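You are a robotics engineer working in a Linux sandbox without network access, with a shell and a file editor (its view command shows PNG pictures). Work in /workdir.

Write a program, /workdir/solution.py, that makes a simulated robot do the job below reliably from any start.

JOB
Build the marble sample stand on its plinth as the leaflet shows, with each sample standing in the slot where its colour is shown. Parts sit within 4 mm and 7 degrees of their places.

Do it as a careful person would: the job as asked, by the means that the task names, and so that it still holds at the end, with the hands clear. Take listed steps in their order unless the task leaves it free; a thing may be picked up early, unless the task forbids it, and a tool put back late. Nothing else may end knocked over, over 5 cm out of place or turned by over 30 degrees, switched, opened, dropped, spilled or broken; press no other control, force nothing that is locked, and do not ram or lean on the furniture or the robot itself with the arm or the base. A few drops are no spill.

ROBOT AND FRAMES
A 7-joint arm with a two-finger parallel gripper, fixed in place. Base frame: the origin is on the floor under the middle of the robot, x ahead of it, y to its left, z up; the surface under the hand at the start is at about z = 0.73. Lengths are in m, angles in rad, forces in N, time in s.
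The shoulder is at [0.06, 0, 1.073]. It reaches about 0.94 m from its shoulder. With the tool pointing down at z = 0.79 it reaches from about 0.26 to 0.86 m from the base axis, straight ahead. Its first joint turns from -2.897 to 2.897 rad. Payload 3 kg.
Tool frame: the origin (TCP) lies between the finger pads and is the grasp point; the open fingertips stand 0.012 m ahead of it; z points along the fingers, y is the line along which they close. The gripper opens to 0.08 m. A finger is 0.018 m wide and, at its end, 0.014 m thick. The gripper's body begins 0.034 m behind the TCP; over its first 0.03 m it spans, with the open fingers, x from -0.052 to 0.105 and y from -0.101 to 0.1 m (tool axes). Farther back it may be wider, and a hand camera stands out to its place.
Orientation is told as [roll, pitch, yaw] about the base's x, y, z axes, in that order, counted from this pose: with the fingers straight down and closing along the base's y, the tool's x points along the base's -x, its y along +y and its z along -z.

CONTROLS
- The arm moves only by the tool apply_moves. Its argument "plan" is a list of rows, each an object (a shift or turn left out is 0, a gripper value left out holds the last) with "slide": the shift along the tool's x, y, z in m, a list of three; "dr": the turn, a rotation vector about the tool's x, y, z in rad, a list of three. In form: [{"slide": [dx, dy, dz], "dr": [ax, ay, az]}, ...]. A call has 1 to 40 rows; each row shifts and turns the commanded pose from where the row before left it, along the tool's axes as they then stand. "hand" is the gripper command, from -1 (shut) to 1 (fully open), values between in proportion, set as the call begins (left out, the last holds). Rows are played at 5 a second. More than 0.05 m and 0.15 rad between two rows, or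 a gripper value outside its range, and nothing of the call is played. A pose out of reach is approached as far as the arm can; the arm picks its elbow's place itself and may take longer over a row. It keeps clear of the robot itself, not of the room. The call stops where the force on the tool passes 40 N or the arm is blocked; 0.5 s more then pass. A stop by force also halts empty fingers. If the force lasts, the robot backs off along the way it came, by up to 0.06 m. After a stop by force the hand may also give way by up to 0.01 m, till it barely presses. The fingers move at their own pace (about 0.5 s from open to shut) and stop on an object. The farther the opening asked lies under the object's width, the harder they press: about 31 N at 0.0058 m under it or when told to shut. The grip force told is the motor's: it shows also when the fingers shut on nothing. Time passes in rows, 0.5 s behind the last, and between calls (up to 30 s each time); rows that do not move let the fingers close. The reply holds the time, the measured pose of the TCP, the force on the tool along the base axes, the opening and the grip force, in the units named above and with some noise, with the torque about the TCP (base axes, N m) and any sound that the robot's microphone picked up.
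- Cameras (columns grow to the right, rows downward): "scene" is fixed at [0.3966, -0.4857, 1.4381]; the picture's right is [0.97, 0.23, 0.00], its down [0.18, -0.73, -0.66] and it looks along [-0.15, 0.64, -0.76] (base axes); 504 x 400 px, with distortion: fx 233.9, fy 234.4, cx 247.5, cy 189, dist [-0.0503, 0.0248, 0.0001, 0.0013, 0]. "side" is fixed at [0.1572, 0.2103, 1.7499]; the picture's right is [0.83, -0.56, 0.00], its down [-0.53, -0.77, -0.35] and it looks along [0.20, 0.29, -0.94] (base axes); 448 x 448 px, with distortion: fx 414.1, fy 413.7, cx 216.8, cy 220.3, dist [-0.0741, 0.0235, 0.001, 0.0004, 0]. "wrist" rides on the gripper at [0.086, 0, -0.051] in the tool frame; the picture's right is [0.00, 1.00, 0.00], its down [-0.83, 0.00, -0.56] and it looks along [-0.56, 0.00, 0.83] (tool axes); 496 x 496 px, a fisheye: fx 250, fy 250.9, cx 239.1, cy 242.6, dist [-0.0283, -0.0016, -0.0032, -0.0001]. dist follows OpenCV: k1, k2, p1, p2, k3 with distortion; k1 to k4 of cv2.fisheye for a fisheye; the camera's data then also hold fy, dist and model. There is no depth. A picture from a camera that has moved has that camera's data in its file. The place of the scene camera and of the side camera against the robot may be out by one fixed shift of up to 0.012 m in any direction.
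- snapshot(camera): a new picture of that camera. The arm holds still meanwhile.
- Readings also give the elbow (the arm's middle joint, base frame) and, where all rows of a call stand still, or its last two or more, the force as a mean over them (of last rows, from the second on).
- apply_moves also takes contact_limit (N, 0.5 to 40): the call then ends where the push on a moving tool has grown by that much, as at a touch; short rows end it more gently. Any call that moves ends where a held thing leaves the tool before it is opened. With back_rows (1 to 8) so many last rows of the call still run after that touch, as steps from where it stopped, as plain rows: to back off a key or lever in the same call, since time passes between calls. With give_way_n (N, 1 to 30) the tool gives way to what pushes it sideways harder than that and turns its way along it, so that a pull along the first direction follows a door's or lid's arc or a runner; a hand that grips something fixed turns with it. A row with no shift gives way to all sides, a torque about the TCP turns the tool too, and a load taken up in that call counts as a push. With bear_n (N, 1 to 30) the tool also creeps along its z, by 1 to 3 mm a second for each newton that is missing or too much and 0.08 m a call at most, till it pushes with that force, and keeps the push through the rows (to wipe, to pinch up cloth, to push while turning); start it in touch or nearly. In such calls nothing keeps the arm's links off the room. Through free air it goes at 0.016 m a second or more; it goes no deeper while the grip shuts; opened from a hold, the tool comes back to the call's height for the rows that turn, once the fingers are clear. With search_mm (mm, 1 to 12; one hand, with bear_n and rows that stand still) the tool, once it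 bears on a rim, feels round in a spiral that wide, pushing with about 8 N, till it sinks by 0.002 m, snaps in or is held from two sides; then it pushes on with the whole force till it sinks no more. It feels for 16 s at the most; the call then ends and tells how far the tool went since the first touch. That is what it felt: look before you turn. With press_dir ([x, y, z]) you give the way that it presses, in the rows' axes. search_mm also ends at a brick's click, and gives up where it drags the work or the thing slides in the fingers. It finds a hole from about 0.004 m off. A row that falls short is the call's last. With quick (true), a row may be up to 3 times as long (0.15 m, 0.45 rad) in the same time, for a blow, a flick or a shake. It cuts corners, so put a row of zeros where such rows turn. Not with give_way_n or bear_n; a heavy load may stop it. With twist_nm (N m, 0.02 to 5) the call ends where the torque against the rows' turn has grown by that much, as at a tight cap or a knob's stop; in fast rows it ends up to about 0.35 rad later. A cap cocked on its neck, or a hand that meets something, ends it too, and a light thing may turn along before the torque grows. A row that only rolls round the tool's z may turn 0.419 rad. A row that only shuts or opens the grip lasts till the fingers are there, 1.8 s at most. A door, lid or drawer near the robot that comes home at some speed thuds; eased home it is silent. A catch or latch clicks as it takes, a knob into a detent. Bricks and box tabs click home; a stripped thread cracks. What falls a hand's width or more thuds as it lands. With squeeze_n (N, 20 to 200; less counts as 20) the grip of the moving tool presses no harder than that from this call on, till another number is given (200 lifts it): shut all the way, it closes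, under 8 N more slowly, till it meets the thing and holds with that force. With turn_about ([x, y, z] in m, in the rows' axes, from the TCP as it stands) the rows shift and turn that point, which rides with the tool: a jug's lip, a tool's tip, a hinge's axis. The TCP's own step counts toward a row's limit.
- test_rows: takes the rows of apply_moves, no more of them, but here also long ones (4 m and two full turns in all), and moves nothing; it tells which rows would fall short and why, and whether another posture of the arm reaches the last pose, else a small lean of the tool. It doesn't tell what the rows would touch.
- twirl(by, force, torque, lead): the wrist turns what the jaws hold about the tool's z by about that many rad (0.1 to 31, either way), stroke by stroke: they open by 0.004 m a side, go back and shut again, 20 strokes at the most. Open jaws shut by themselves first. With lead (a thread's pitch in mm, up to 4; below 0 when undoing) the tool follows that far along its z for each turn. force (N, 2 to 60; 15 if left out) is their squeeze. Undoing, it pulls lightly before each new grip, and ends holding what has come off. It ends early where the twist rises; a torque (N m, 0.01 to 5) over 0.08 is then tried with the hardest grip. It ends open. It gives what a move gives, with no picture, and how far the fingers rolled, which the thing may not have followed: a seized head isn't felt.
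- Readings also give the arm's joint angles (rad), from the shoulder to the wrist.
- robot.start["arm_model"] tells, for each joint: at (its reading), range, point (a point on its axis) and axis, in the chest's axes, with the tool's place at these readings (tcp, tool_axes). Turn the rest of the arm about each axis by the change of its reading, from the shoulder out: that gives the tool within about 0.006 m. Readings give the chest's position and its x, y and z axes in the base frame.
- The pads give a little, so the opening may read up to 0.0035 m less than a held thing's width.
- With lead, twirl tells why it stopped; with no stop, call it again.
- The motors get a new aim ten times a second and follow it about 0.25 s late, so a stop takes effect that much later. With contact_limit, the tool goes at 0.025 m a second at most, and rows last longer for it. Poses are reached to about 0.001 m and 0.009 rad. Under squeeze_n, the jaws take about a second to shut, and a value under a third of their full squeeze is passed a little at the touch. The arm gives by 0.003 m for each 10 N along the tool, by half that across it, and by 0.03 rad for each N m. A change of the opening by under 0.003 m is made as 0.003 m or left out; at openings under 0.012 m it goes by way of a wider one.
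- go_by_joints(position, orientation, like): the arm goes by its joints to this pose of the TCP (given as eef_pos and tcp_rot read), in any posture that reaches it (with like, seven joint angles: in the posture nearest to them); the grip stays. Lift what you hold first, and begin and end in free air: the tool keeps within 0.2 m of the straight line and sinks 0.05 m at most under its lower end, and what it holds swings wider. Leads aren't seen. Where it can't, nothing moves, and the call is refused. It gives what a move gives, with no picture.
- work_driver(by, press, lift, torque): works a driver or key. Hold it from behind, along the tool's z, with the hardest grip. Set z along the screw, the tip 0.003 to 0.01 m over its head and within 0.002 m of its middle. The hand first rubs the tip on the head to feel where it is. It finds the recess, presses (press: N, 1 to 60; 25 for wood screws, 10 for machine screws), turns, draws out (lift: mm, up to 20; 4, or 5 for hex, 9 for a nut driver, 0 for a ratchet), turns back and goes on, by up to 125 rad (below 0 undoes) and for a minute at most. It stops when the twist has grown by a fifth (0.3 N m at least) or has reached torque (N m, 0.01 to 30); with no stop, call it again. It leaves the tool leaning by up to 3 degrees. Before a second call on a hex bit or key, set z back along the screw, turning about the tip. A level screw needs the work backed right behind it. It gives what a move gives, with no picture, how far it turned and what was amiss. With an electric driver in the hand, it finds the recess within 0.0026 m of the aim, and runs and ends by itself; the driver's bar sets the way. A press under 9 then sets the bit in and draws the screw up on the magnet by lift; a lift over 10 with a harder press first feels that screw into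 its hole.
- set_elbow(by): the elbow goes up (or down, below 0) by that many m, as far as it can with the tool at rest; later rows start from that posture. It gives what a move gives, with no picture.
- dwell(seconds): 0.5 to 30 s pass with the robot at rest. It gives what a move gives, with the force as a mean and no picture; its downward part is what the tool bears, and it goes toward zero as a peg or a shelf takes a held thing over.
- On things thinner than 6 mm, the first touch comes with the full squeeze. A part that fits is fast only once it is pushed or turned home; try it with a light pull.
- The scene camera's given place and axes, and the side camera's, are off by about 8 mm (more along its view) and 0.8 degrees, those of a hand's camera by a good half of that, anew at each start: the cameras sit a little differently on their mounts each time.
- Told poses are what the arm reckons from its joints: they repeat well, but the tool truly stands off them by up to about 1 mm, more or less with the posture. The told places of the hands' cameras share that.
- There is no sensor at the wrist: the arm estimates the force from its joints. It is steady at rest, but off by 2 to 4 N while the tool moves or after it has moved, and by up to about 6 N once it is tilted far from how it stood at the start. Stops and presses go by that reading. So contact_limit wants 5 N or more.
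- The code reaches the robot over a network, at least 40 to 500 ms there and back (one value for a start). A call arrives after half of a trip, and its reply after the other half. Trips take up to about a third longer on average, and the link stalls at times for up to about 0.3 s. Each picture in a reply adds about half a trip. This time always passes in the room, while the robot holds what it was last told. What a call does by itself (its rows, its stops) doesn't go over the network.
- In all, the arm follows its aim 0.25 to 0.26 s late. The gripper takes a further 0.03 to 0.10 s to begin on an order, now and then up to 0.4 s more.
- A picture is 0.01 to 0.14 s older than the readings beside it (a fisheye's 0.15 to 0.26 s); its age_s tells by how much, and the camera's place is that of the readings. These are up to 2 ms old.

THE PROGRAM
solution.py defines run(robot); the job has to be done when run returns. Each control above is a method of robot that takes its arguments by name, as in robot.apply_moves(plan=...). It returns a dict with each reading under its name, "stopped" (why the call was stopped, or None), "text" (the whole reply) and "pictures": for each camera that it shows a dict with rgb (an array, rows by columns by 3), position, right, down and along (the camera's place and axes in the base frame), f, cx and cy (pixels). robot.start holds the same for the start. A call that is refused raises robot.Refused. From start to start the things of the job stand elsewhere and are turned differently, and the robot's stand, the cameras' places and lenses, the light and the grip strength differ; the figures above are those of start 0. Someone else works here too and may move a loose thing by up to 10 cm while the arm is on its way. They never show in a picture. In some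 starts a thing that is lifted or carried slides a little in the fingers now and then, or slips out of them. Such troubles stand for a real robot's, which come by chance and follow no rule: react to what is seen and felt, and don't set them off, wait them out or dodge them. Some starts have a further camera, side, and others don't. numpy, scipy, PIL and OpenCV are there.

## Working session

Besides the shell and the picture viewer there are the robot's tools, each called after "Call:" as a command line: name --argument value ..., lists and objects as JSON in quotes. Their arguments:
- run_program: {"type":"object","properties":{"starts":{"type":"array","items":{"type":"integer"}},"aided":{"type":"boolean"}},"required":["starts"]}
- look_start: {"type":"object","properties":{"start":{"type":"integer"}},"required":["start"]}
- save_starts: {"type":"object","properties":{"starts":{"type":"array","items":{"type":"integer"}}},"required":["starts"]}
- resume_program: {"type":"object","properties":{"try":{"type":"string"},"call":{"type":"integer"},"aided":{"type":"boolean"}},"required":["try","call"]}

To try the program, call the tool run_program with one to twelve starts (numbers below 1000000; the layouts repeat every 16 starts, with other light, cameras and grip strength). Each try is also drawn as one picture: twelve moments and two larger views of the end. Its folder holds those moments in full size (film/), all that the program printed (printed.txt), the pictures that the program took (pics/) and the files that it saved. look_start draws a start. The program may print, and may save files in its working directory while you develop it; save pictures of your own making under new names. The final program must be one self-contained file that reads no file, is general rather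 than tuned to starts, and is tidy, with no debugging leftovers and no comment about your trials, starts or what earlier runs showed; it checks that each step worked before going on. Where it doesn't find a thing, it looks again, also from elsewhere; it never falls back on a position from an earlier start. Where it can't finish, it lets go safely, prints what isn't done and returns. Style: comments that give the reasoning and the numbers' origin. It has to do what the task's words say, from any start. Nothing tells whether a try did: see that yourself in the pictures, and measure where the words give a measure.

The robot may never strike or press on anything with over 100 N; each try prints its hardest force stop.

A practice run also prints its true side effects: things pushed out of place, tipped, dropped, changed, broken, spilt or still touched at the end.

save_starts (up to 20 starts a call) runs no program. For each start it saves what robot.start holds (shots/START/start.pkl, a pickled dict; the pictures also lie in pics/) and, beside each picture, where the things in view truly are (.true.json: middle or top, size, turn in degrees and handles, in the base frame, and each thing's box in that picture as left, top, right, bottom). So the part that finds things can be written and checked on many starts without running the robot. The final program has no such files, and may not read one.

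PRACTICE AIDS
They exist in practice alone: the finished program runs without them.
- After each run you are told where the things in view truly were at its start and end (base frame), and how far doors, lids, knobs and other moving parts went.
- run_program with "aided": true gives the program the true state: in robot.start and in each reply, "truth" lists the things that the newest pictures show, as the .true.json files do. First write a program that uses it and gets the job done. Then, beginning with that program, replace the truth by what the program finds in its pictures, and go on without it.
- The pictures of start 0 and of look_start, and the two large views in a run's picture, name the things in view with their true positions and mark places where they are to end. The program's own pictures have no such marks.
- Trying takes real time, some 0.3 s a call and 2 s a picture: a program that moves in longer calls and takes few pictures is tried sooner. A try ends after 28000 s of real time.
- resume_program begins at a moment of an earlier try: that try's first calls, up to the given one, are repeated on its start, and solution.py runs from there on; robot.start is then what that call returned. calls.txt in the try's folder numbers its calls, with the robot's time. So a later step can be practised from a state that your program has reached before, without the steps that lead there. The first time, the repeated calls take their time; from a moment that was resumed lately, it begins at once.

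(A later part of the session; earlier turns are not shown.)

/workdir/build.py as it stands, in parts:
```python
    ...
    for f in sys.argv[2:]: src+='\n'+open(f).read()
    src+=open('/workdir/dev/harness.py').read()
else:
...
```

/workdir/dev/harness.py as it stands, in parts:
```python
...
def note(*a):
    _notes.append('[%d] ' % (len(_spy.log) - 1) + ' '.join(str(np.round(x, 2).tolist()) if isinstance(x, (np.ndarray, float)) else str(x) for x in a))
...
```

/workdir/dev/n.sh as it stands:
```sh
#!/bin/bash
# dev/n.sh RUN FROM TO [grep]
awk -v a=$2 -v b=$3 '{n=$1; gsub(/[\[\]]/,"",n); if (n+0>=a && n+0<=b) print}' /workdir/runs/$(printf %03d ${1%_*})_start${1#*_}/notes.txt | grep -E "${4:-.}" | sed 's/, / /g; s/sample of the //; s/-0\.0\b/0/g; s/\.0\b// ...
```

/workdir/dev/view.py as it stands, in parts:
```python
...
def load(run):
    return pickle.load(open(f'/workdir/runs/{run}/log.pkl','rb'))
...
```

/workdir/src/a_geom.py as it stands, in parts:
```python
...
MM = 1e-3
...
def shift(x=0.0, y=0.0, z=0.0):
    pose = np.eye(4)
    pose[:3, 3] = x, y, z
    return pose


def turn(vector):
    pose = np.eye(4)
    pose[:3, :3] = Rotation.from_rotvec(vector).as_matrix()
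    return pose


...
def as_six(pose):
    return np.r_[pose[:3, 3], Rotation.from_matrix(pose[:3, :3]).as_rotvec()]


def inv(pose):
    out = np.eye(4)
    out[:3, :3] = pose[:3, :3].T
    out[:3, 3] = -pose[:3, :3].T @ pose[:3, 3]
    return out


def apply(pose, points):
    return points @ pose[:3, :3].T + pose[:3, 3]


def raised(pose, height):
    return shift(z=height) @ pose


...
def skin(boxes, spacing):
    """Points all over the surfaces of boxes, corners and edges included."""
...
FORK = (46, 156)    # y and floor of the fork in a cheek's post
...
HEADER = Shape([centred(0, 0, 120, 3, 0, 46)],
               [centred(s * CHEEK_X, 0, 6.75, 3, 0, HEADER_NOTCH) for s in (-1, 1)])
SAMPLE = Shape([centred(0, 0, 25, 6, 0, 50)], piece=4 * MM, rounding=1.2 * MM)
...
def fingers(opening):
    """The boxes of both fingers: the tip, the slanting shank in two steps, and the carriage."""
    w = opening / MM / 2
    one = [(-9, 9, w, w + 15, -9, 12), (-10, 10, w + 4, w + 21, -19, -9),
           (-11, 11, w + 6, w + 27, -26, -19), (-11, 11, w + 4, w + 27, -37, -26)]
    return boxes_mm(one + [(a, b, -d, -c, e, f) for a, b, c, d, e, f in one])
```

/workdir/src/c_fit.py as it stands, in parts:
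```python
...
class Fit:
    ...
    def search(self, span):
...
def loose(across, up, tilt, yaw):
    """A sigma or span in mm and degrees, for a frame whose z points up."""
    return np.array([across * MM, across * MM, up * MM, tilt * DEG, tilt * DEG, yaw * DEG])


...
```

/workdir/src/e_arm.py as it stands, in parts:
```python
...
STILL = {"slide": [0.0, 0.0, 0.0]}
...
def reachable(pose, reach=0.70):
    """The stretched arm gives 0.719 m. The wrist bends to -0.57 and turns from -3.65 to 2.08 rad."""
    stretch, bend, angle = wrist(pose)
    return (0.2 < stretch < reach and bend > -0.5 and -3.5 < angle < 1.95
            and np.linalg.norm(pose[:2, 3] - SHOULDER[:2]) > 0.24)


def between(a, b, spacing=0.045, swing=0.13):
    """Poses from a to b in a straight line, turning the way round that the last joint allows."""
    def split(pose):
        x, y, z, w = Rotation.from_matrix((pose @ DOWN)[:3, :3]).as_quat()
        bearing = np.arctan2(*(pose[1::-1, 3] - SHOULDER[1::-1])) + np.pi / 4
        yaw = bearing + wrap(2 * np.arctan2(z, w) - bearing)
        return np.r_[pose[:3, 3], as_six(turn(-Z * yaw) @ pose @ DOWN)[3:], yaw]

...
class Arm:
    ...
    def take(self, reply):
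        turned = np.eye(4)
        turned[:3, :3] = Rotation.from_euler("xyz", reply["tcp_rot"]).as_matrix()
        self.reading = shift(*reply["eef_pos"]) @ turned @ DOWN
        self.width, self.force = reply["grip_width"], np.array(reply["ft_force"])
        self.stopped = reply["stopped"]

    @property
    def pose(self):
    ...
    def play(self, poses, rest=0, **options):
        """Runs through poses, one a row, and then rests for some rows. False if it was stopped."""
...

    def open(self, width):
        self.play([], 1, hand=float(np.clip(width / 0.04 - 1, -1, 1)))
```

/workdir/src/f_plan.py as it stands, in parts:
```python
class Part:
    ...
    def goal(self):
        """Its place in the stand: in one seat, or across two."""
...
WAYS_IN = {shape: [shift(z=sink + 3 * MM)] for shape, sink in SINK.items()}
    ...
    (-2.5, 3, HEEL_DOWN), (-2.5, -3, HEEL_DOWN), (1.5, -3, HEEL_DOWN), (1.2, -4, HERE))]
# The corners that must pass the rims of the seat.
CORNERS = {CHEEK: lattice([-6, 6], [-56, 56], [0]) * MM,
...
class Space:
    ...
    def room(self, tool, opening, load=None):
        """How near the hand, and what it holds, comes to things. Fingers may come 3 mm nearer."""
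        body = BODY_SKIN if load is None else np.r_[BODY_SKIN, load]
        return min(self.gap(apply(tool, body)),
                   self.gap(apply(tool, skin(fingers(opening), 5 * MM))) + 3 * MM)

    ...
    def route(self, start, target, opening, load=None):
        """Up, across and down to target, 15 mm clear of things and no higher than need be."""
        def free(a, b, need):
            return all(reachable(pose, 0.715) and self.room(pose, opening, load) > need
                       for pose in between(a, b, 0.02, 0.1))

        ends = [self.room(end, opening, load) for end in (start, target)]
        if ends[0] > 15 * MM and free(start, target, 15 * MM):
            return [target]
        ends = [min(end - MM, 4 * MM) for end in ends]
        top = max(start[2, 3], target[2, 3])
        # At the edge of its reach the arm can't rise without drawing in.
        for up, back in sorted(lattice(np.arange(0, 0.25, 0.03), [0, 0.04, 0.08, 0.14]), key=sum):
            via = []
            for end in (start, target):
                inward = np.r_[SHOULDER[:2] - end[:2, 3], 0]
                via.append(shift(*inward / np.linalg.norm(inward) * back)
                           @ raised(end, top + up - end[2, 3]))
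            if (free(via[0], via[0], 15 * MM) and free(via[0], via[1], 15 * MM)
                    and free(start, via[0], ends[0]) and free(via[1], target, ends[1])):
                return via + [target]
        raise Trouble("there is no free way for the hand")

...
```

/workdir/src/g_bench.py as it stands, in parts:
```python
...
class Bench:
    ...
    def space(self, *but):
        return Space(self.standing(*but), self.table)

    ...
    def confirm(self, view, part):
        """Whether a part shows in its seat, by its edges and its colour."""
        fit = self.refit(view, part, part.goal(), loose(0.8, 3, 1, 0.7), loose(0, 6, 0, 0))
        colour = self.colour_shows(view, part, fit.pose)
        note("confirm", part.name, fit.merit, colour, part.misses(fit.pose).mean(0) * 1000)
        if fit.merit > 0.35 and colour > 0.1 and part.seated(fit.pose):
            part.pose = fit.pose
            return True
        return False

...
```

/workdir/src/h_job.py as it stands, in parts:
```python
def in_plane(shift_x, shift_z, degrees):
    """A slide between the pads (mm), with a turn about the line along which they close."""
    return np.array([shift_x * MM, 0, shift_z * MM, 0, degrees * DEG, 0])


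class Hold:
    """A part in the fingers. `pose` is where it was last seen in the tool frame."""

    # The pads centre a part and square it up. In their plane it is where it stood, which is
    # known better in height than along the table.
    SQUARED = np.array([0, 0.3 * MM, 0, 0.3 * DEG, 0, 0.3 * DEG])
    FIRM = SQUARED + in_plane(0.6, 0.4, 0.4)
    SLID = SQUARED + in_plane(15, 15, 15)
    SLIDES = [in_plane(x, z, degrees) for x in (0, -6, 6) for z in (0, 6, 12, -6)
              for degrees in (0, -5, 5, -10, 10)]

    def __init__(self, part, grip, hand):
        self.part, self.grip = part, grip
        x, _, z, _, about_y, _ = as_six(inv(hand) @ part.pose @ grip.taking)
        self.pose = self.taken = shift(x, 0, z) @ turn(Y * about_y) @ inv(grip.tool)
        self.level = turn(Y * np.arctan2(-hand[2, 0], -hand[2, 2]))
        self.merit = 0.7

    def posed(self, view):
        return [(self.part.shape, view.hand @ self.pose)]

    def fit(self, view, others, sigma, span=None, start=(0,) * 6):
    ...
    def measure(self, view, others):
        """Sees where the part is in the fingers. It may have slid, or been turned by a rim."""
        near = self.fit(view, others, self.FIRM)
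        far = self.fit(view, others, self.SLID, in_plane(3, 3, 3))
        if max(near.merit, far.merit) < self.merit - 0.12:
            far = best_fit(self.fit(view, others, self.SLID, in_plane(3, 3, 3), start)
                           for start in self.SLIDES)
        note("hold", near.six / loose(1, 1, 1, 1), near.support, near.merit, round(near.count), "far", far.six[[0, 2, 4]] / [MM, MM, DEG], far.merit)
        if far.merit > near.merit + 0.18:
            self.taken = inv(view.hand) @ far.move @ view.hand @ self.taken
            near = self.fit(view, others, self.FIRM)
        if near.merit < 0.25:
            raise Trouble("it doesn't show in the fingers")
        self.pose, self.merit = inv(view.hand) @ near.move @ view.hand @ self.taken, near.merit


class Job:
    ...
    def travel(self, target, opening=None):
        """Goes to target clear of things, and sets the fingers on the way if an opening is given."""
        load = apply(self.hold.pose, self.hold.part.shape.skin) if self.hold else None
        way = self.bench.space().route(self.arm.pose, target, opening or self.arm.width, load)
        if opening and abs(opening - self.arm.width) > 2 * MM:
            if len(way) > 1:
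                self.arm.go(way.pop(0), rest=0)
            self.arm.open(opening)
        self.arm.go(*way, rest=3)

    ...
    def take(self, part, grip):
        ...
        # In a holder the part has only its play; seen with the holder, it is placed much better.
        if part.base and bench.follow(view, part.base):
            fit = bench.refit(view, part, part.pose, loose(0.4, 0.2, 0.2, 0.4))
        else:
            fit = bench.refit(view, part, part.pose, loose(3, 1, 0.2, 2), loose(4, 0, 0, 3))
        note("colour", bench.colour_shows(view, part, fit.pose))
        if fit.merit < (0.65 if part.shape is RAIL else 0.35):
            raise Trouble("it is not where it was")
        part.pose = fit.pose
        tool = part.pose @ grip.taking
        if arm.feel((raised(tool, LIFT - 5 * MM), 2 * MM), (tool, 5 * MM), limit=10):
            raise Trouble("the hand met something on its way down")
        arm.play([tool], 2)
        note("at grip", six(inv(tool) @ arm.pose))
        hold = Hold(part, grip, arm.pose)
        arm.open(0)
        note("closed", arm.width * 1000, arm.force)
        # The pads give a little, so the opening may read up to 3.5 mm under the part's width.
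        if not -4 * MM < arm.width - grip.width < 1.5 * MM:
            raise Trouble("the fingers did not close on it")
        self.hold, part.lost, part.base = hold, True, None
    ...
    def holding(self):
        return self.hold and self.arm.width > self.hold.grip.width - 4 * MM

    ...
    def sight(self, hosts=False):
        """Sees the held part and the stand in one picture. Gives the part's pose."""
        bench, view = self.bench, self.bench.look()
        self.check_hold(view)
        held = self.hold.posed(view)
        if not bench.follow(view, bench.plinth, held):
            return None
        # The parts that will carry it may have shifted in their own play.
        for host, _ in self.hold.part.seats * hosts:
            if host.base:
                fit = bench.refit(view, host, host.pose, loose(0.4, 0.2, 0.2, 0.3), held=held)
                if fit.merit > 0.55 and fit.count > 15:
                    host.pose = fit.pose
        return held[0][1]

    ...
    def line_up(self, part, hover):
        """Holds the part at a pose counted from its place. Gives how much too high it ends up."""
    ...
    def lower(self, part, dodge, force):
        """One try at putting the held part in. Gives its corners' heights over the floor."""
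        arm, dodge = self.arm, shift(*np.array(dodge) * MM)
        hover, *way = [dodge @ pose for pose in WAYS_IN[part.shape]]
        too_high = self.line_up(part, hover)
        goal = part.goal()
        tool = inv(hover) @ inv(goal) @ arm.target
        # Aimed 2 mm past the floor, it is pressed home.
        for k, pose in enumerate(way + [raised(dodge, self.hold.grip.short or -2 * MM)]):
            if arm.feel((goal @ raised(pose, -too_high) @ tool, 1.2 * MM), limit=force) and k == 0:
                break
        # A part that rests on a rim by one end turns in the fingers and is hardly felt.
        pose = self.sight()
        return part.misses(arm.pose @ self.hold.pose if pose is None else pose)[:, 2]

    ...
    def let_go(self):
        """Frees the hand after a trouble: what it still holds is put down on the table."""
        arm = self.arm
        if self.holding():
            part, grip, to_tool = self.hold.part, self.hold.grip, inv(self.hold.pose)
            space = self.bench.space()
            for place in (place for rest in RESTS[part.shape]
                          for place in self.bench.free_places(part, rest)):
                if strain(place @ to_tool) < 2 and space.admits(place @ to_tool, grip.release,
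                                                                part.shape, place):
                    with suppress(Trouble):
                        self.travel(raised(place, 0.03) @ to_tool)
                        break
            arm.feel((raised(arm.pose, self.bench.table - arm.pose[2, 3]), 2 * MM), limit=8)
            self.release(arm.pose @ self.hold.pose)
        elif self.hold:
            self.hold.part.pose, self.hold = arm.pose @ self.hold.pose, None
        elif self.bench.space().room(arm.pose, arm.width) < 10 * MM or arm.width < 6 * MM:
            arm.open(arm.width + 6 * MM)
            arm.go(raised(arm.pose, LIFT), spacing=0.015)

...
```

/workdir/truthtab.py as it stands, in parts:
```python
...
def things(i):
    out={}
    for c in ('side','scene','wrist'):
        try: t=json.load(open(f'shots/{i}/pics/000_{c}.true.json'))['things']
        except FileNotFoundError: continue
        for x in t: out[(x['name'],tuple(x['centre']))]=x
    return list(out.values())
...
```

View /tmp/a.png

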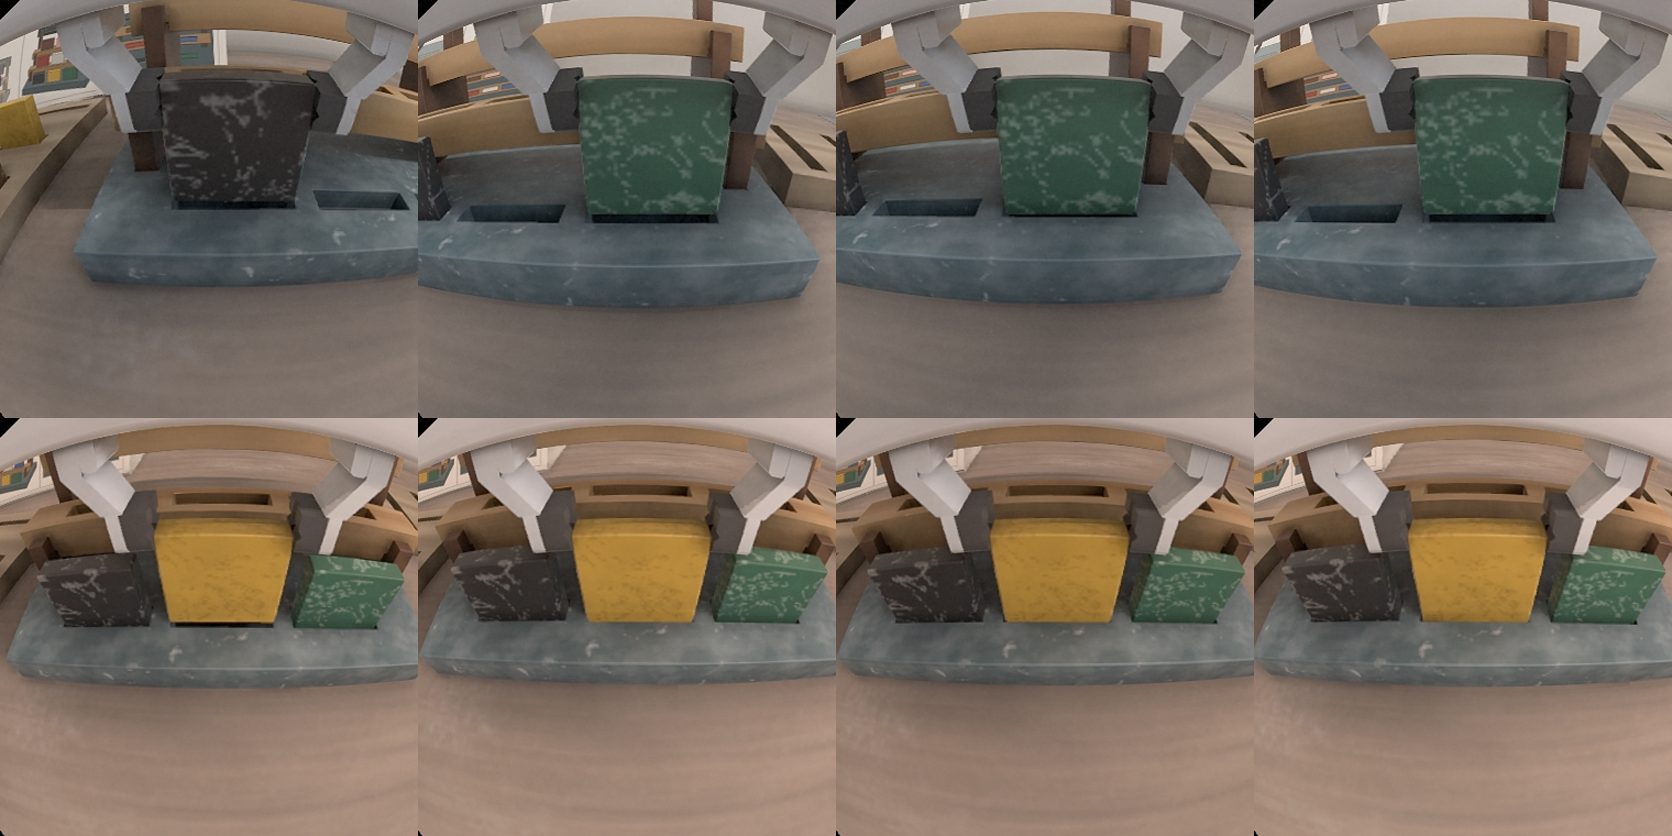

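```bash
cd /workdir; cp -r src old/src_v3; python - <<'E'
import re
def sub(f,a,b):
    s=open(f).read(); assert s.count(a)==1,(f,a,s.count(a)); open(f,'w').write(s.replace(a,b))
P,B,J,A='src/f_plan.py','src/g_bench.py','src/h_job.py','src/e_arm.py'
sub(P,'''# The corners that must pass''','''# The header's far end is hidden by the hand. So it is laid on the back prongs of both forks, and
# drawn forward under light pressure: each end drops as it comes over its fork.
WAYS_IN[HEADER] += [shift(0, y * MM, (174 - FORK[1] + z) * MM) for y, z in (
    (0, 2), (1.5, 1.5), (1.5, -1.2), (-2, -2.5), (1, -3.5), (0, -4.5))]
# The corners that must pass''')
sub(P,'''skin(fingers(opening), 5 * MM))) + 3 * MM)''','''skin(fingers(opening), 5 * MM))) + 3.5 * MM)''')
sub(P,'''what it holds, comes to things. Fingers may come 3 mm nearer."""''','''what it holds, comes to things. Fingers may come nearer."""''')
sub(P,'''        ends = [self.room(end, opening, load) for end in (start, target)]
''','''        ends = [self.room(end, opening, load) for end in (start, target)]
        if ends[0] < 3 * MM and reachable(raised(start, 0.02), 0.715):
            # In or close to a seat, nothing may move sideways.
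            return [raised(start, 0.02)] + self.route(raised(start, 0.02), target, opening, load)
''')
sub(P,'''        ends = [min(end - MM, 4 * MM) for end in ends]''','''        ends = [np.clip(end - MM, MM, 4 * MM) for end in ends]''')
sub(B,'''            part.pose = fit.pose
            return True
        return False

    def spot''','''            # It rests on the floor of its seat, so only its place within the play is kept.
            x, y, _, _, _, yaw = as_six(inv(part.goal()) @ fit.pose)
            part.pose = part.goal() @ shift(*np.clip([x, y], -MM, MM)) @ turn(Z * yaw)
            return True
        return False

    def spot''')
sub(B,'''part.goal(), loose(0.8, 3, 1, 0.7), loose(0, 6, 0, 0))''','''raised(part.goal(), 3 * MM), loose(0.8, 4, 1, 0.7),
                         loose(0, 4.5, 0, 0))''')
sub(J,'''    SLID = SQUARED + in_plane(15, 15, 15)
    SLIDES = [in_plane(x, z, degrees) for x in (0, -6, 6) for z in (0, 6, 12, -6)
              for degrees in (0, -5, 5, -10, 10)]
''','''    # Its weight and the rims that it meets push it up or down and turn it, but not sideways.
    SLID = SQUARED + in_plane(0.8, 10, 10)
    SLIDES = [in_plane(0, z, degrees) for z in (0, 5, 10, -5) for degrees in (0, -4, 4, -8, 8)]
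''')
sub(J,'''        far = self.fit(view, others, self.SLID, in_plane(3, 3, 3))
''','''        far = self.fit(view, others, self.SLID, in_plane(1, 3, 2))
''')
sub(J,'''self.SLID, in_plane(3, 3, 3), start)''','''self.SLID, in_plane(1, 3, 2), start)''')
sub(J,'''near.merit + 0.18:''','''near.merit + 0.15:''')
sub(J,'''                break
        # A part that rests''','''                break
        if part.shape is SAMPLE and (inv(goal) @ arm.pose @ self.hold.pose)[2, 3] + too_high * 0 > (
                self.hold.grip.short + MM if self.hold.grip.short else 5 * MM):
            arm.search()
            note("search", arm.text[:300])
        # A part that rests''')
sub(J,'''        too_high = self.line_up(part, hover)
''','''        if INJECT and force == 7:
            hover, *way = [shift(*INJECT(part)) @ pose for pose in [hover] + way]
        too_high = self.line_up(part, hover)
''')
sub(J,'''                    host.pose = fit.pose
''','''                    host.pose = fit.pose
''')
sub(J,'''        if self.holding():
            part, grip''','''        if self.holding():
            if self.bench.space().room(arm.pose, arm.width, self.hold.load()) < 15 * MM:
                arm.play(between(arm.target, raised(arm.pose, 0.05), 5 * MM))
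            part, grip''')
sub(J,'''        load = apply(self.hold.pose, self.hold.part.shape.skin) if self.hold else None
''','''        load = self.hold and self.hold.load()
''')
sub(J,'''    def posed(self, view):''','''    def load(self):
        return apply(self.pose, self.part.shape.skin)

    def posed(self, view):''')
sub(A,'''        self.stopped = reply["stopped"]
''','''        self.stopped = reply["stopped"]
        self.text = reply["text"]
''')
sub(A,'''    def open(self''','''    def search(self):
        """Feels for a hole within 3 mm of the rim that the load rests on, and presses it down."""
        self.take(self.robot.apply_moves(plan=[STILL] * 2, bear_n=8, search_mm=3,
                                         press_dir=(-self.reading[2, :3]).tolist()))
        self.aim, self.landings = self.reading, 0

    def open(self''')
open('dev/x_inject.py','w').write('''
_rng = np.random.default_rng(1)
def INJECT(part):
    e = _rng.choice([-1, 1]) * np.array([0, {SAMPLE: 1.6, HEADER: 1.0}.get(part.shape, 0), 0]) * MM
    if part.shape is SAMPLE: e[0] = _rng.uniform(-1, 1) * MM
    note("inject", e * 1000)
    return e
''')
open('dev/harness.py','a').write("\nINJECT = globals().get('INJECT')\n")
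E
python build.py dev dev/x_inject.py; timeout 500 python dev/plan_test.py 0 5 15 3
```

```text
1665 lines
0 7 left(0,2,70 t30 r0 0.612) righ(0,2,70 t30 r0 0.618) fron(0,0,-8 t0 r0 0.388) back(0,0,-8 t0 r0 0.551) head(45,0,36 t15 r3 0.672) s(0,0,43 t10 r0 0.635) s(0,3,58 t25 r0 0.706) s(0,0,55 t0 r0 0.637) s(0,0,43 t10 r0 0.671) s(0,0,43 t10 r0 0.601) s(0,0,55 t0 r0 0.558) s(0,0,45 t25 r0 0.548) s(0,0,45 t30 r0 0.669) s(0,3,56 t10 r0 0.667)
5 7 left(0,2,70 t25 r0 0.574) righ(0,2,70 t25 r0 0.612) fron(0,0,-8 t0 r0 0.522) back(0,0,-8 t0 r0 0.254) head(45,0,36 t0 r0 0.550) s(0,0,43 t10 r0 0.457) s(0,0,43 t10 r0 0.552) s(0,0,55 t0 r0 0.478) s(0,0,43 t10 r0 0.499) s(0,0,43 t10 r0 0.419) s(0,0,55 t0 r0 0.387) s(0,0,45 t25 r0 0.381) s(0,0,45 t25 r0 0.489) s(0,0,55 t0 r0 0.497)
15 8 left(0,2,70 t30 r0 0.545) righ(0,2,70 t25 r0 0.554) fron(0,0,-8 t0 r0 0.535) back(0,0,-8 t0 r0 0.420) head(80,0,42 t16 r6 0.712) s(0,0,43 t10 r0 0.641) s(0,0,44 t20 r0 0.704) s(0,0,40 t0 r0 0.689 RELAY) s(0,0,55 t0 r0 0.425) s(0,0,44 t20 r0 0.665) s(0,0,43 t10 r0 0.593) s(0,0,55 t0 r0 0.585) s(0,0,45 t25 r0 0.573) s(0,0,45 t25 r0 0.649) s(0,0,55 t0 r0 0.662)
3 9 left(0,2,70 t30 r0 0.652) righ(0,2,70 t30 r0 0.663) fron(0,0,-8 t0 r0 0.411) back(0,0,-8 t0 r0 0.609) head(45,0,36 t16 r6 0.686) s(0,0,43 t10 r0 0.605) s(0,0,44 t20 r0 0.669) s(0,0,40 t0 r0 0.653 RELAY) s(0,0,55 t0 r0 0.405) s(0,0,43 t10 r0 0.654) s(0,0,43 t10 r0 0.558) s(0,0,55 t0 r0 0.549) s(0,0,45 t25 r0 0.537) s(0,0,45 t25 r0 0.615) s(0,0,55 t0 r0 0.627)
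```

```bash
cd /workdir; dev/n.sh 14_49 176 275 'grip|hold |off|down|refit|TROUBLE|spot|closed' | cut -c1-150 | head -60
```

```text
[177] refit right front row [0.08 0.1 0.26 0.46 -0.24 -0.25] 0.82 0.74 43
[177] grip centre front row 0 [0 0 40 0 0 180] 0 0 [0.43 0.35 -1.22] True
[180] refit centre front row [0.1 0.02 -0.04 -0.01 0.07 -0.19] 0.71 0.61 43
[182] at grip [-0.65 0.35 0.02 0.14 0.29 0.11]
[183] closed 11.5 [-1.6 -0.4 1]
[186] hold [-0.15 -0.01 0.06 0.06 -0.01 0.03] 0.56 0.4 46 far [-15.09 13.25 5.72] 0.7
[188] hold [0.36 -0.08 -0.08 -0.21 -0.12 -0.14] 0.67 0.55 32 far [3.34 -3.64 -2.08] 0.54
[189] set down -1.1 False
[191] grip centre front row 0 [0 10.35 35 -35.18 35.18 84.92] 0 0 [0.53 1.3 -0.19] True
[195] refit centre front row [0.31 1.12 -0.78 0.11 0 -0.18] 0.54 0.28 47
[195] TROUBLE centre front row it is not where it was None 60.5
[198] refit centre front row [-0.11 -0.58 -0.32 0.38 -0.02 -0.08] 0.13 0.12 19
[198] spot centre front row None 0.77 0.73 [481.06 -112.11 729.61 0 0 90.22]
[198] spot centre front row None 0.77 0.73 [481.05 -112.1 729.64 0 0 90.23]
[198] grip centre front row 0 [0 0 40 0 0 0] 0 0 [0.36 0.2 -1.83] True
[201] refit centre front row [2.76 1.39 -1.11 -0.01 0.03 -0.01] 0.86 0.77 48
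[203] at grip [-0.12 -0.18 0.04 0.31 0.15 0.06]
[204] closed 11.5 [-2.3 -0.6 2.6]
[207] hold [-0.51 0.5 -0.3 0.16 0.18 0.15] 0.58 0.44 53 far [-8.61 6.25 3.34] 0.53
[209] hold [-0.37 0.11 -0.52 -0.32 0.2 -0.01] 0.51 0.29 53 far [-1.28 3.38 7.59] 0.51
[210] set down -1.36 False
[212] grip centre front row 0 [0 0 40 0 0 0] 0 0 [0.36 0.2 1.33] True
[215] refit centre front row [1.87 -0.45 -1.07 -0.02 -0.06 -0.19] 0.77 0.73 49
[217] at grip [-0.17 -0.26 -0.24 -0.2 -0.25 0.31]
[218] closed 11.5 [-1.1 -0.7 0.9]
[221] hold [0.2 0.17 -0.09 -0.16 -0.13 0] 0.62 0.34 46 far [5.22 6.42 -7.33] 0.52
[223] hold [-0.6 0.07 -0.12 0.24 0.64 0.39] 0.43 0.24 42 far [-3.66 -1.73 1.35] 0.49
[224] set down -1.89 False
[226] grip centre front row 0 [0 0 40 0 0 0] 0 0 [0.36 0.2 1.33] True
[229] refit centre front row [-0.53 -0.23 -1.19 -0.01 -0.03 -0.2] 0.84 0.82 49
[231] at grip [-0.35 -0.08 0.17 0.02 0.1 -0.04]
[232] closed 11.9 [-1 1.4 2.9]
[235] hold [0.18 0.19 -0.24 -0.16 -0.11 -0.05] 0.55 0.29 53 far [5.21 5.24 -3.61] 0.53
[235] TROUBLE centre front row it doesn't show in the fingers None 11.9
[242] refit centre front row [-0.15 -0.3 -0.1 0.18 -0.05 -0.16] 0.15 0.13 19
[242] spot centre front row None 0.79 0.67 [479.92 -98.99 729.77 0 0 89.77]
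[242] spot centre front row None 0.79 0.67 [479.91 -98.99 729.78 0 0 89.77]
[242] spot centre front row None 0.79 0.67 [479.94 -99 729.74 0 0 89.79]
[242] grip centre front row 0 [0 0 40 0 0 180] 0 0 [0.36 0.2 1.34] True
[245] refit centre front row [-1.96 -0.16 -0.3 0.02 0.14 -0.2] 0.82 0.8 49
[247] at grip [-0.06 -0.16 -0.54 -0.06 -0.05 0.08]
[248] closed 11.9 [-2.7 -1 0.8]
[251] hold [0.11 0.17 -0.19 -0.15 -0.12 -0.04] 0.6 0.32 46 far [2.99 3.1 -9.92] 0.45
[253] hold [-0.14 0.42 0.32 0.08 0.05 0.28] 0.69 0.51 44 far [-0.01 -0.65 -0.21] 0.44
[254] set down -1.69 True
[256] grip centre front row 0 [0 0 40 0 0 180] 0 0 [0.36 0.2 -1.81] True
[259] refit centre front row [1.08 0.07 -0.99 -0.01 0.02 0.84] 0.83 0.82 49
[261] at grip [-0.01 0.36 -0.14 -0.05 -0.23 -0.13]
[262] closed 11.9 [-1.7 -0.5 1.3]
[265] hold [0.08 0.14 -0.08 0.08 0.03 0.12] 0.6 0.47 44 far [-3.2 3.44 2.57] 0.7
[267] hold [0.03 -0.01 0.09 0.14 0.1 0.2] 0.79 0.65 43 far [-0.72 -0.94 -0.46] 0.69
[268] set down -2.51 False
```

Call:
run_program --starts '[52,53,54]' --aided true

```text
start 52: the program ran to its end; ended at 622 s after 382 calls; force stops 0; side effects: none; picture: runs/016_start52/film.png
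truly, at the start (base frame, m): stepped cheek middle [0.761, -0.191, 0.823], turned -94.0 degrees; stepped cheek middle [0.756, -0.257, 0.823], turned -94.0 degrees; slotted rail middle [0.513, -0.162, 0.742], turned 2.0 degrees; slotted rail middle [0.512, -0.351, 0.742], turned 1.0 degrees; header sign middle [0.744, 0.289, 0.759], turned -104.0 degrees; black marble sample middle [0.633, 0.317, 0.761], turned -104.0 degrees; yellow marble sample middle [0.666, 0.224, 0.761], turned -104.0 degrees; green marble sample middle [0.706, 0.383, 0.761], turned -104.0 degrees; red marble sample middle [0.686, 0.304, 0.761], turned -104.0 degrees; white marble sample middle [0.56, 0.251, 0.761], turned -104.0 degrees; blue marble sample middle [0.58, 0.33, 0.761], turned -104.0 degrees; brown marble sample middle [0.613, 0.238, 0.761], turned -104.0 degrees; pink marble sample middle [0.599, 0.41, 0.761], turned -104.0 degrees; grey marble sample middle [0.653, 0.397, 0.761], turned -104.0 degrees; white marble tile middle [0.532, 0.517, 0.737], turned -94.0 degrees; green marble tile middle [0.6, 0.519, 0.737], turned -95.0 degrees
truly, at the end (base frame, m): stepped cheek middle [0.668, 0.104, 0.823], turned -90.0 degrees; stepped cheek middle [0.668, -0.104, 0.823], turned -90.0 degrees; slotted rail middle [0.683, 0.0, 0.824], turned 90.0 degrees; slotted rail middle [0.637, -0.001, 0.782], turned 90.0 degrees; header sign middle [0.715, -0.001, 0.903], turned -90.0 degrees; black marble sample middle [0.59, 0.062, 0.765], turned -89.0 degrees; yellow marble sample middle [0.59, 0.001, 0.765], turned -90.0 degrees; green marble sample middle [0.59, -0.063, 0.765], turned -90.0 degrees; red marble sample middle [0.637, 0.062, 0.807], turned -89.0 degrees; white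 marble sample middle [0.636, 0.0, 0.807], turned -90.0 degrees; blue marble sample middle [0.637, -0.063, 0.807], turned -90.0 degrees; brown marble sample middle [0.682, 0.063, 0.849], turned -89.0 degrees; pink marble sample middle [0.682, 0.0, 0.849], turned -90.0 degrees; grey marble sample middle [0.683, -0.062, 0.849], turned -89.0 degrees; stand plinth middle [0.648, 0.0, 0.741], turned -90.0 degrees; cheek holder middle [0.759, -0.224, 0.742], turned -94.0 degrees
The header: it has not stayed in its seat.
The stand is built, and every part was seen in its place.

start 53: the program ran to its end; ended at 555 s after 342 calls; force stops 0; side effects: none; picture: runs/016_start53/film.png
truly, at the start (base frame, m): stepped cheek middle [0.744, -0.223, 0.823], turned -77.0 degrees; stepped cheek middle [0.758, -0.287, 0.823], turned -77.0 degrees; slotted rail middle [0.563, -0.319, 0.742], turned -63.0 degrees; slotted rail middle [0.369, -0.05, 0.742], turned 73.0 degrees; header sign middle [0.647, 0.289, 0.759], turned -97.0 degrees; black marble sample middle [0.533, 0.303, 0.761], turned -97.0 degrees; yellow marble sample middle [0.578, 0.215, 0.761], turned -97.0 degrees; green marble sample middle [0.598, 0.377, 0.761], turned -97.0 degrees; red marble sample middle [0.588, 0.296, 0.761], turned -97.0 degrees; white marble sample middle [0.468, 0.228, 0.761], turned -97.0 degrees; blue marble sample middle [0.478, 0.309, 0.761], turned -97.0 degrees; brown marble sample middle [0.523, 0.221, 0.761], turned -97.0 degrees; pink marble sample middle [0.488, 0.391, 0.761], turned -97.0 degrees; grey marble sample middle [0.543, 0.384, 0.761], turned -97.0 degrees; stand plinth middle [0.648, 0.0, 0.741], turned -90.0 degrees
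truly, at the end (base frame, m): stepped cheek middle [0.668, 0.104, 0.823], turned -90.0 degrees; stepped cheek middle [0.668, -0.104, 0.823], turned -90.0 degrees; slotted rail middle [0.681, -0.001, 0.824], turned -90.0 degrees; slotted rail middle [0.636, 0.0, 0.782], turned 90.0 degrees; header sign middle [0.714, 0.0, 0.903], turned -90.0 degrees; black marble sample middle [0.59, 0.061, 0.765], turned -90.0 degrees; yellow marble sample middle [0.59, 0.0, 0.765], turned -90.0 degrees; green marble sample middle [0.59, -0.063, 0.765], turned -90.0 degrees; red marble sample middle [0.636, 0.062, 0.807], turned -90.0 degrees; white marble sample middle [0.635, 0.0, 0.807], turned -90.0 degrees; blue marble sample middle [0.636, -0.063, 0.807], turned -90.0 degrees; brown marble sample middle [0.682, 0.062, 0.849], turned -90.0 degrees; pink marble sample middle [0.681, 0.0, 0.849], turned -90.0 degrees; grey marble sample middle [0.681, -0.063, 0.849], turned -90.0 degrees; stand plinth middle [0.648, 0.0, 0.741], turned -90.0 degrees; cheek holder middle [0.751, -0.255, 0.742], turned -77.0 degrees
The left sample of the back row: it has not stayed in its seat.
The stand is built, and every part was seen in its place.

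start 54: the program ran to its end; ended at 570 s after 331 calls; force stops 0; side effects: none; picture: runs/016_start54/film.png
truly, at the start (base frame, m): stepped cheek middle [0.695, 0.362, 0.823], turned -53.0 degrees; stepped cheek middle [0.735, 0.31, 0.823], turned -53.0 degrees; slotted rail middle [0.527, 0.16, 0.742], turned 62.0 degrees; slotted rail middle [0.788, 0.259, 0.742], turned 45.0 degrees; header sign middle [0.37, 0.74, 0.759], turned -48.0 degrees; black marble sample middle [0.285, 0.662, 0.761], turned -48.0 degrees; yellow marble sample middle [0.381, 0.638, 0.761], turned -48.0 degrees; green marble sample middle [0.271, 0.76, 0.761], turned -48.0 degrees; red marble sample middle [0.326, 0.699, 0.761], turned -48.0 degrees; white marble sample middle [0.299, 0.565, 0.761], turned -48.0 degrees; blue marble sample middle [0.244, 0.625, 0.761], turned -48.0 degrees; brown marble sample middle [0.34, 0.602, 0.761], turned -48.0 degrees; pink marble sample middle [0.189, 0.686, 0.761], turned -48.0 degrees; grey marble sample middle [0.23, 0.723, 0.761], turned -48.0 degrees
truly, at the end (base frame, m): stepped cheek middle [0.469, 0.546, 0.823], turned -45.0 degrees; stepped cheek middle [0.617, 0.399, 0.823], turned -45.0 degrees; slotted rail middle [0.52, 0.45, 0.782], turned 135.0 degrees; slotted rail middle [0.553, 0.482, 0.824], turned 135.0 degrees; header sign middle [0.576, 0.505, 0.903], turned -45.0 degrees; black marble sample middle [0.445, 0.461, 0.765], turned -45.0 degrees; yellow marble sample middle [0.488, 0.417, 0.765], turned -45.0 degrees; green marble sample middle [0.532, 0.373, 0.765], turned -45.0 degrees; red marble sample middle [0.476, 0.494, 0.807], turned -45.0 degrees; white marble sample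 middle [0.521, 0.45, 0.807], turned -45.0 degrees; blue marble sample middle [0.564, 0.407, 0.807], turned -45.0 degrees; brown marble sample middle [0.508, 0.526, 0.849], turned -45.0 degrees; pink marble sample middle [0.553, 0.482, 0.849], turned -44.0 degrees; grey marble sample middle [0.597, 0.439, 0.849], turned -45.0 degrees; stand plinth middle [0.529, 0.458, 0.741], turned -45.0 degrees; cheek holder middle [0.715, 0.336, 0.742], turned -53.0 degrees
The header: it has not stayed in its seat.
The stand is built, and every part was seen in its place.
```

```bash
cd /workdir; cat > dev/downs.py <<'E'
import sys,re,glob
for d in sorted(glob.glob('/workdir/runs/%03d_start*'%int(sys.argv[1])),key=lambda d:int(d.split('start')[-1])):
    o=[]
    for l in open(d+'/notes.txt'):
        m=re.match(r'\[(\d+)\] down (.*) (True|False) (\[.*?\]) ',l)
        if m:
            h=eval(m[4]);n=m[2].split()
            o.append('%s:%s%s %.0f/%.0f'%(m[1],n[0][0],n[-2][0] if len(n)>2 else n[-1][0].upper(),min(h),max(h)))
        elif '] search' in l: o.append('S')
        elif 'TROUBLE' in l: o.append('!!'+l.split()[0])
    print(d.split('/')[-1],' '.join(o))
E
python dev/downs.py 16; python dev/check.py 16; python - <<'E'
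import pickle
L=pickle.load(open('/workdir/runs/016_start52/log.pkl','rb'))
import re
for i,(n,k,r) in enumerate(L):
    if 'search_mm' in k: print(i,round(r['time']-L[i-1][2]['time'],1),[round((a-b)*1000,1) for a,b in zip(r['eef_pos'],L[i-1][2]['eef_pos'])],r['stopped'],r['text'].split('\n')[0][:260])
E
dev/n.sh 16_52 0 999 'confirm'|cut -c1-90 | tr '\n' ';' | sed 's/confirm //g; s/ row//g'
```

```text
016_start52 43:lC -0/0 67:rC -0/-0 90:fR 1/12 99:fR 12/12 106:fR 11/12 119:fR 1/12 130:fR 6/7 143:fR 0/0 164:bR -1/-1 193:hH -1/1 !![196] S 217:lf -0/1 S 238:rf 0/1 257:cf 9/9 275:lm 0/0 293:rm -1/-1 311:cm 8/9 S 333:lb -2/-1 S 353:rb 0/0 376:cb 8/8
016_start53 37:lC 0/0 63:rC -0/-0 84:fR -0/-0 105:bR -0/0 138:hH -1/-1 157:lf 0/1 S 180:rf 1/1 198:cf 9/9 220:lm -0/0 S 241:rm -2/-1 261:cm 7/8 S 284:lb 0/0 !![287] S 311:rb 0/1 332:cb 8/9
016_start54 37:lC -1/-1 63:rC -1/0 86:fR -0/0 105:bR 0/0 138:hH 1/1 !![141] 159:lf 0/0 S 180:rf 0/1 201:cf 9/9 223:lm -0/0 S 244:rm -0/-0 266:cm 8/8 285:lb 0/0 S 305:rb -0/0 S 325:cb 7/7
016_start52 calls 383 worst 1.4 ok  downs 19 troubles 1
016_start53 calls 343 worst 1.4 ok  downs 14 troubles 1
016_start54 calls 332 worst 1.4 ok  downs 14 troubles 1
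216 7.8 [-0.6, -0.2, -10.8] stopped in row 2: it sank and bears again, or is held from two sides; the commanded pose is now the measured one time: 363.3
237 3.5 [-1.0, -0.2, -11.9] stopped in row 2: it sank and bears again, or is held from two sides; the commanded pose is now the measured one time: 397.1
332 6.5 [3.3, 0.3, -11.9] stopped in row 2: it sank and bears again, or is held from two sides; the commanded pose is now the measured one time: 545.9
352 3.3 [-0.3, 0.1, -11.8] stopped in row 2: it sank and bears again, or is held from two sides; the commanded pose is now the measured one time: 578.7
[46] left cheek 0.68 0.87 [0.35 -0.11 -0.45];[70] right cheek 0.74 0.9 [0.09 0.85 -0.08];[146] front rail 0.91 0.67 [0.12 0.03 0.04];[167] back rail 0.91 0.67 [-0.59 0.2 -0.73];[196] header 0.7 0.81 [0.11 0.67 2.86];[220] left front 0.66 0.73 [0.42 0.69 0.14];[241] right front 0.78 0.51 [0.23 -0.24 0.79];[260] centre front 0.93 0.67 [-0.31 0.62 -0.56];[278] left middle 0.8 0.48 [0.14 0.08 0.56];[296] right middle 0.84 0.53 [0.14 0.52 -0.44];[314] centre middle 0.84 0.99 [-0.39 0.47 -0.52];[336] left back 0.83 0.6 [-0.64 0.58 -0.34];[356] right back 0.76 0.96 [0.55 0.17 0.3];[379] centre back 0.8 0.98 [0.04 0.39 -0.32];[382] left cheek 0.65 0.61 [-0.07 -0.13 0.45];[382] right cheek 0.78 0.78 [-0.06 0.11 0.45];[382] front rail 0.67 0.42 [0.25 1.21 0.5];[382] back rail 0.61 0.43 [-0.13 0.75 0.77];[382] header 0.7 0.67 [0.41 0.77 0.7];[382] left front 0.57 0.76 [0.26 0.06 1.8];[382] right front 0.77 0.75 [0.23 -0.04 1.23];[382] centre front 0.91 0.82 [-0.24 0.03 -0.5];[382] left middle 0.7 0.54 [-0.13 -0.09 0.5];[382] right middle 0.81 0.61 [0.26 -0.27 0.33];[382] centre middle 0.66 0.9 [0 0.07 -0.31];[382] left back 0.69 0.54 [-0.29 -0.18 0.38];[382] right back 0.59 0.97 [0.07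 0.08 0.95];[382] centre back 0.6 0.97 [0.41 0.08 0.36];
```

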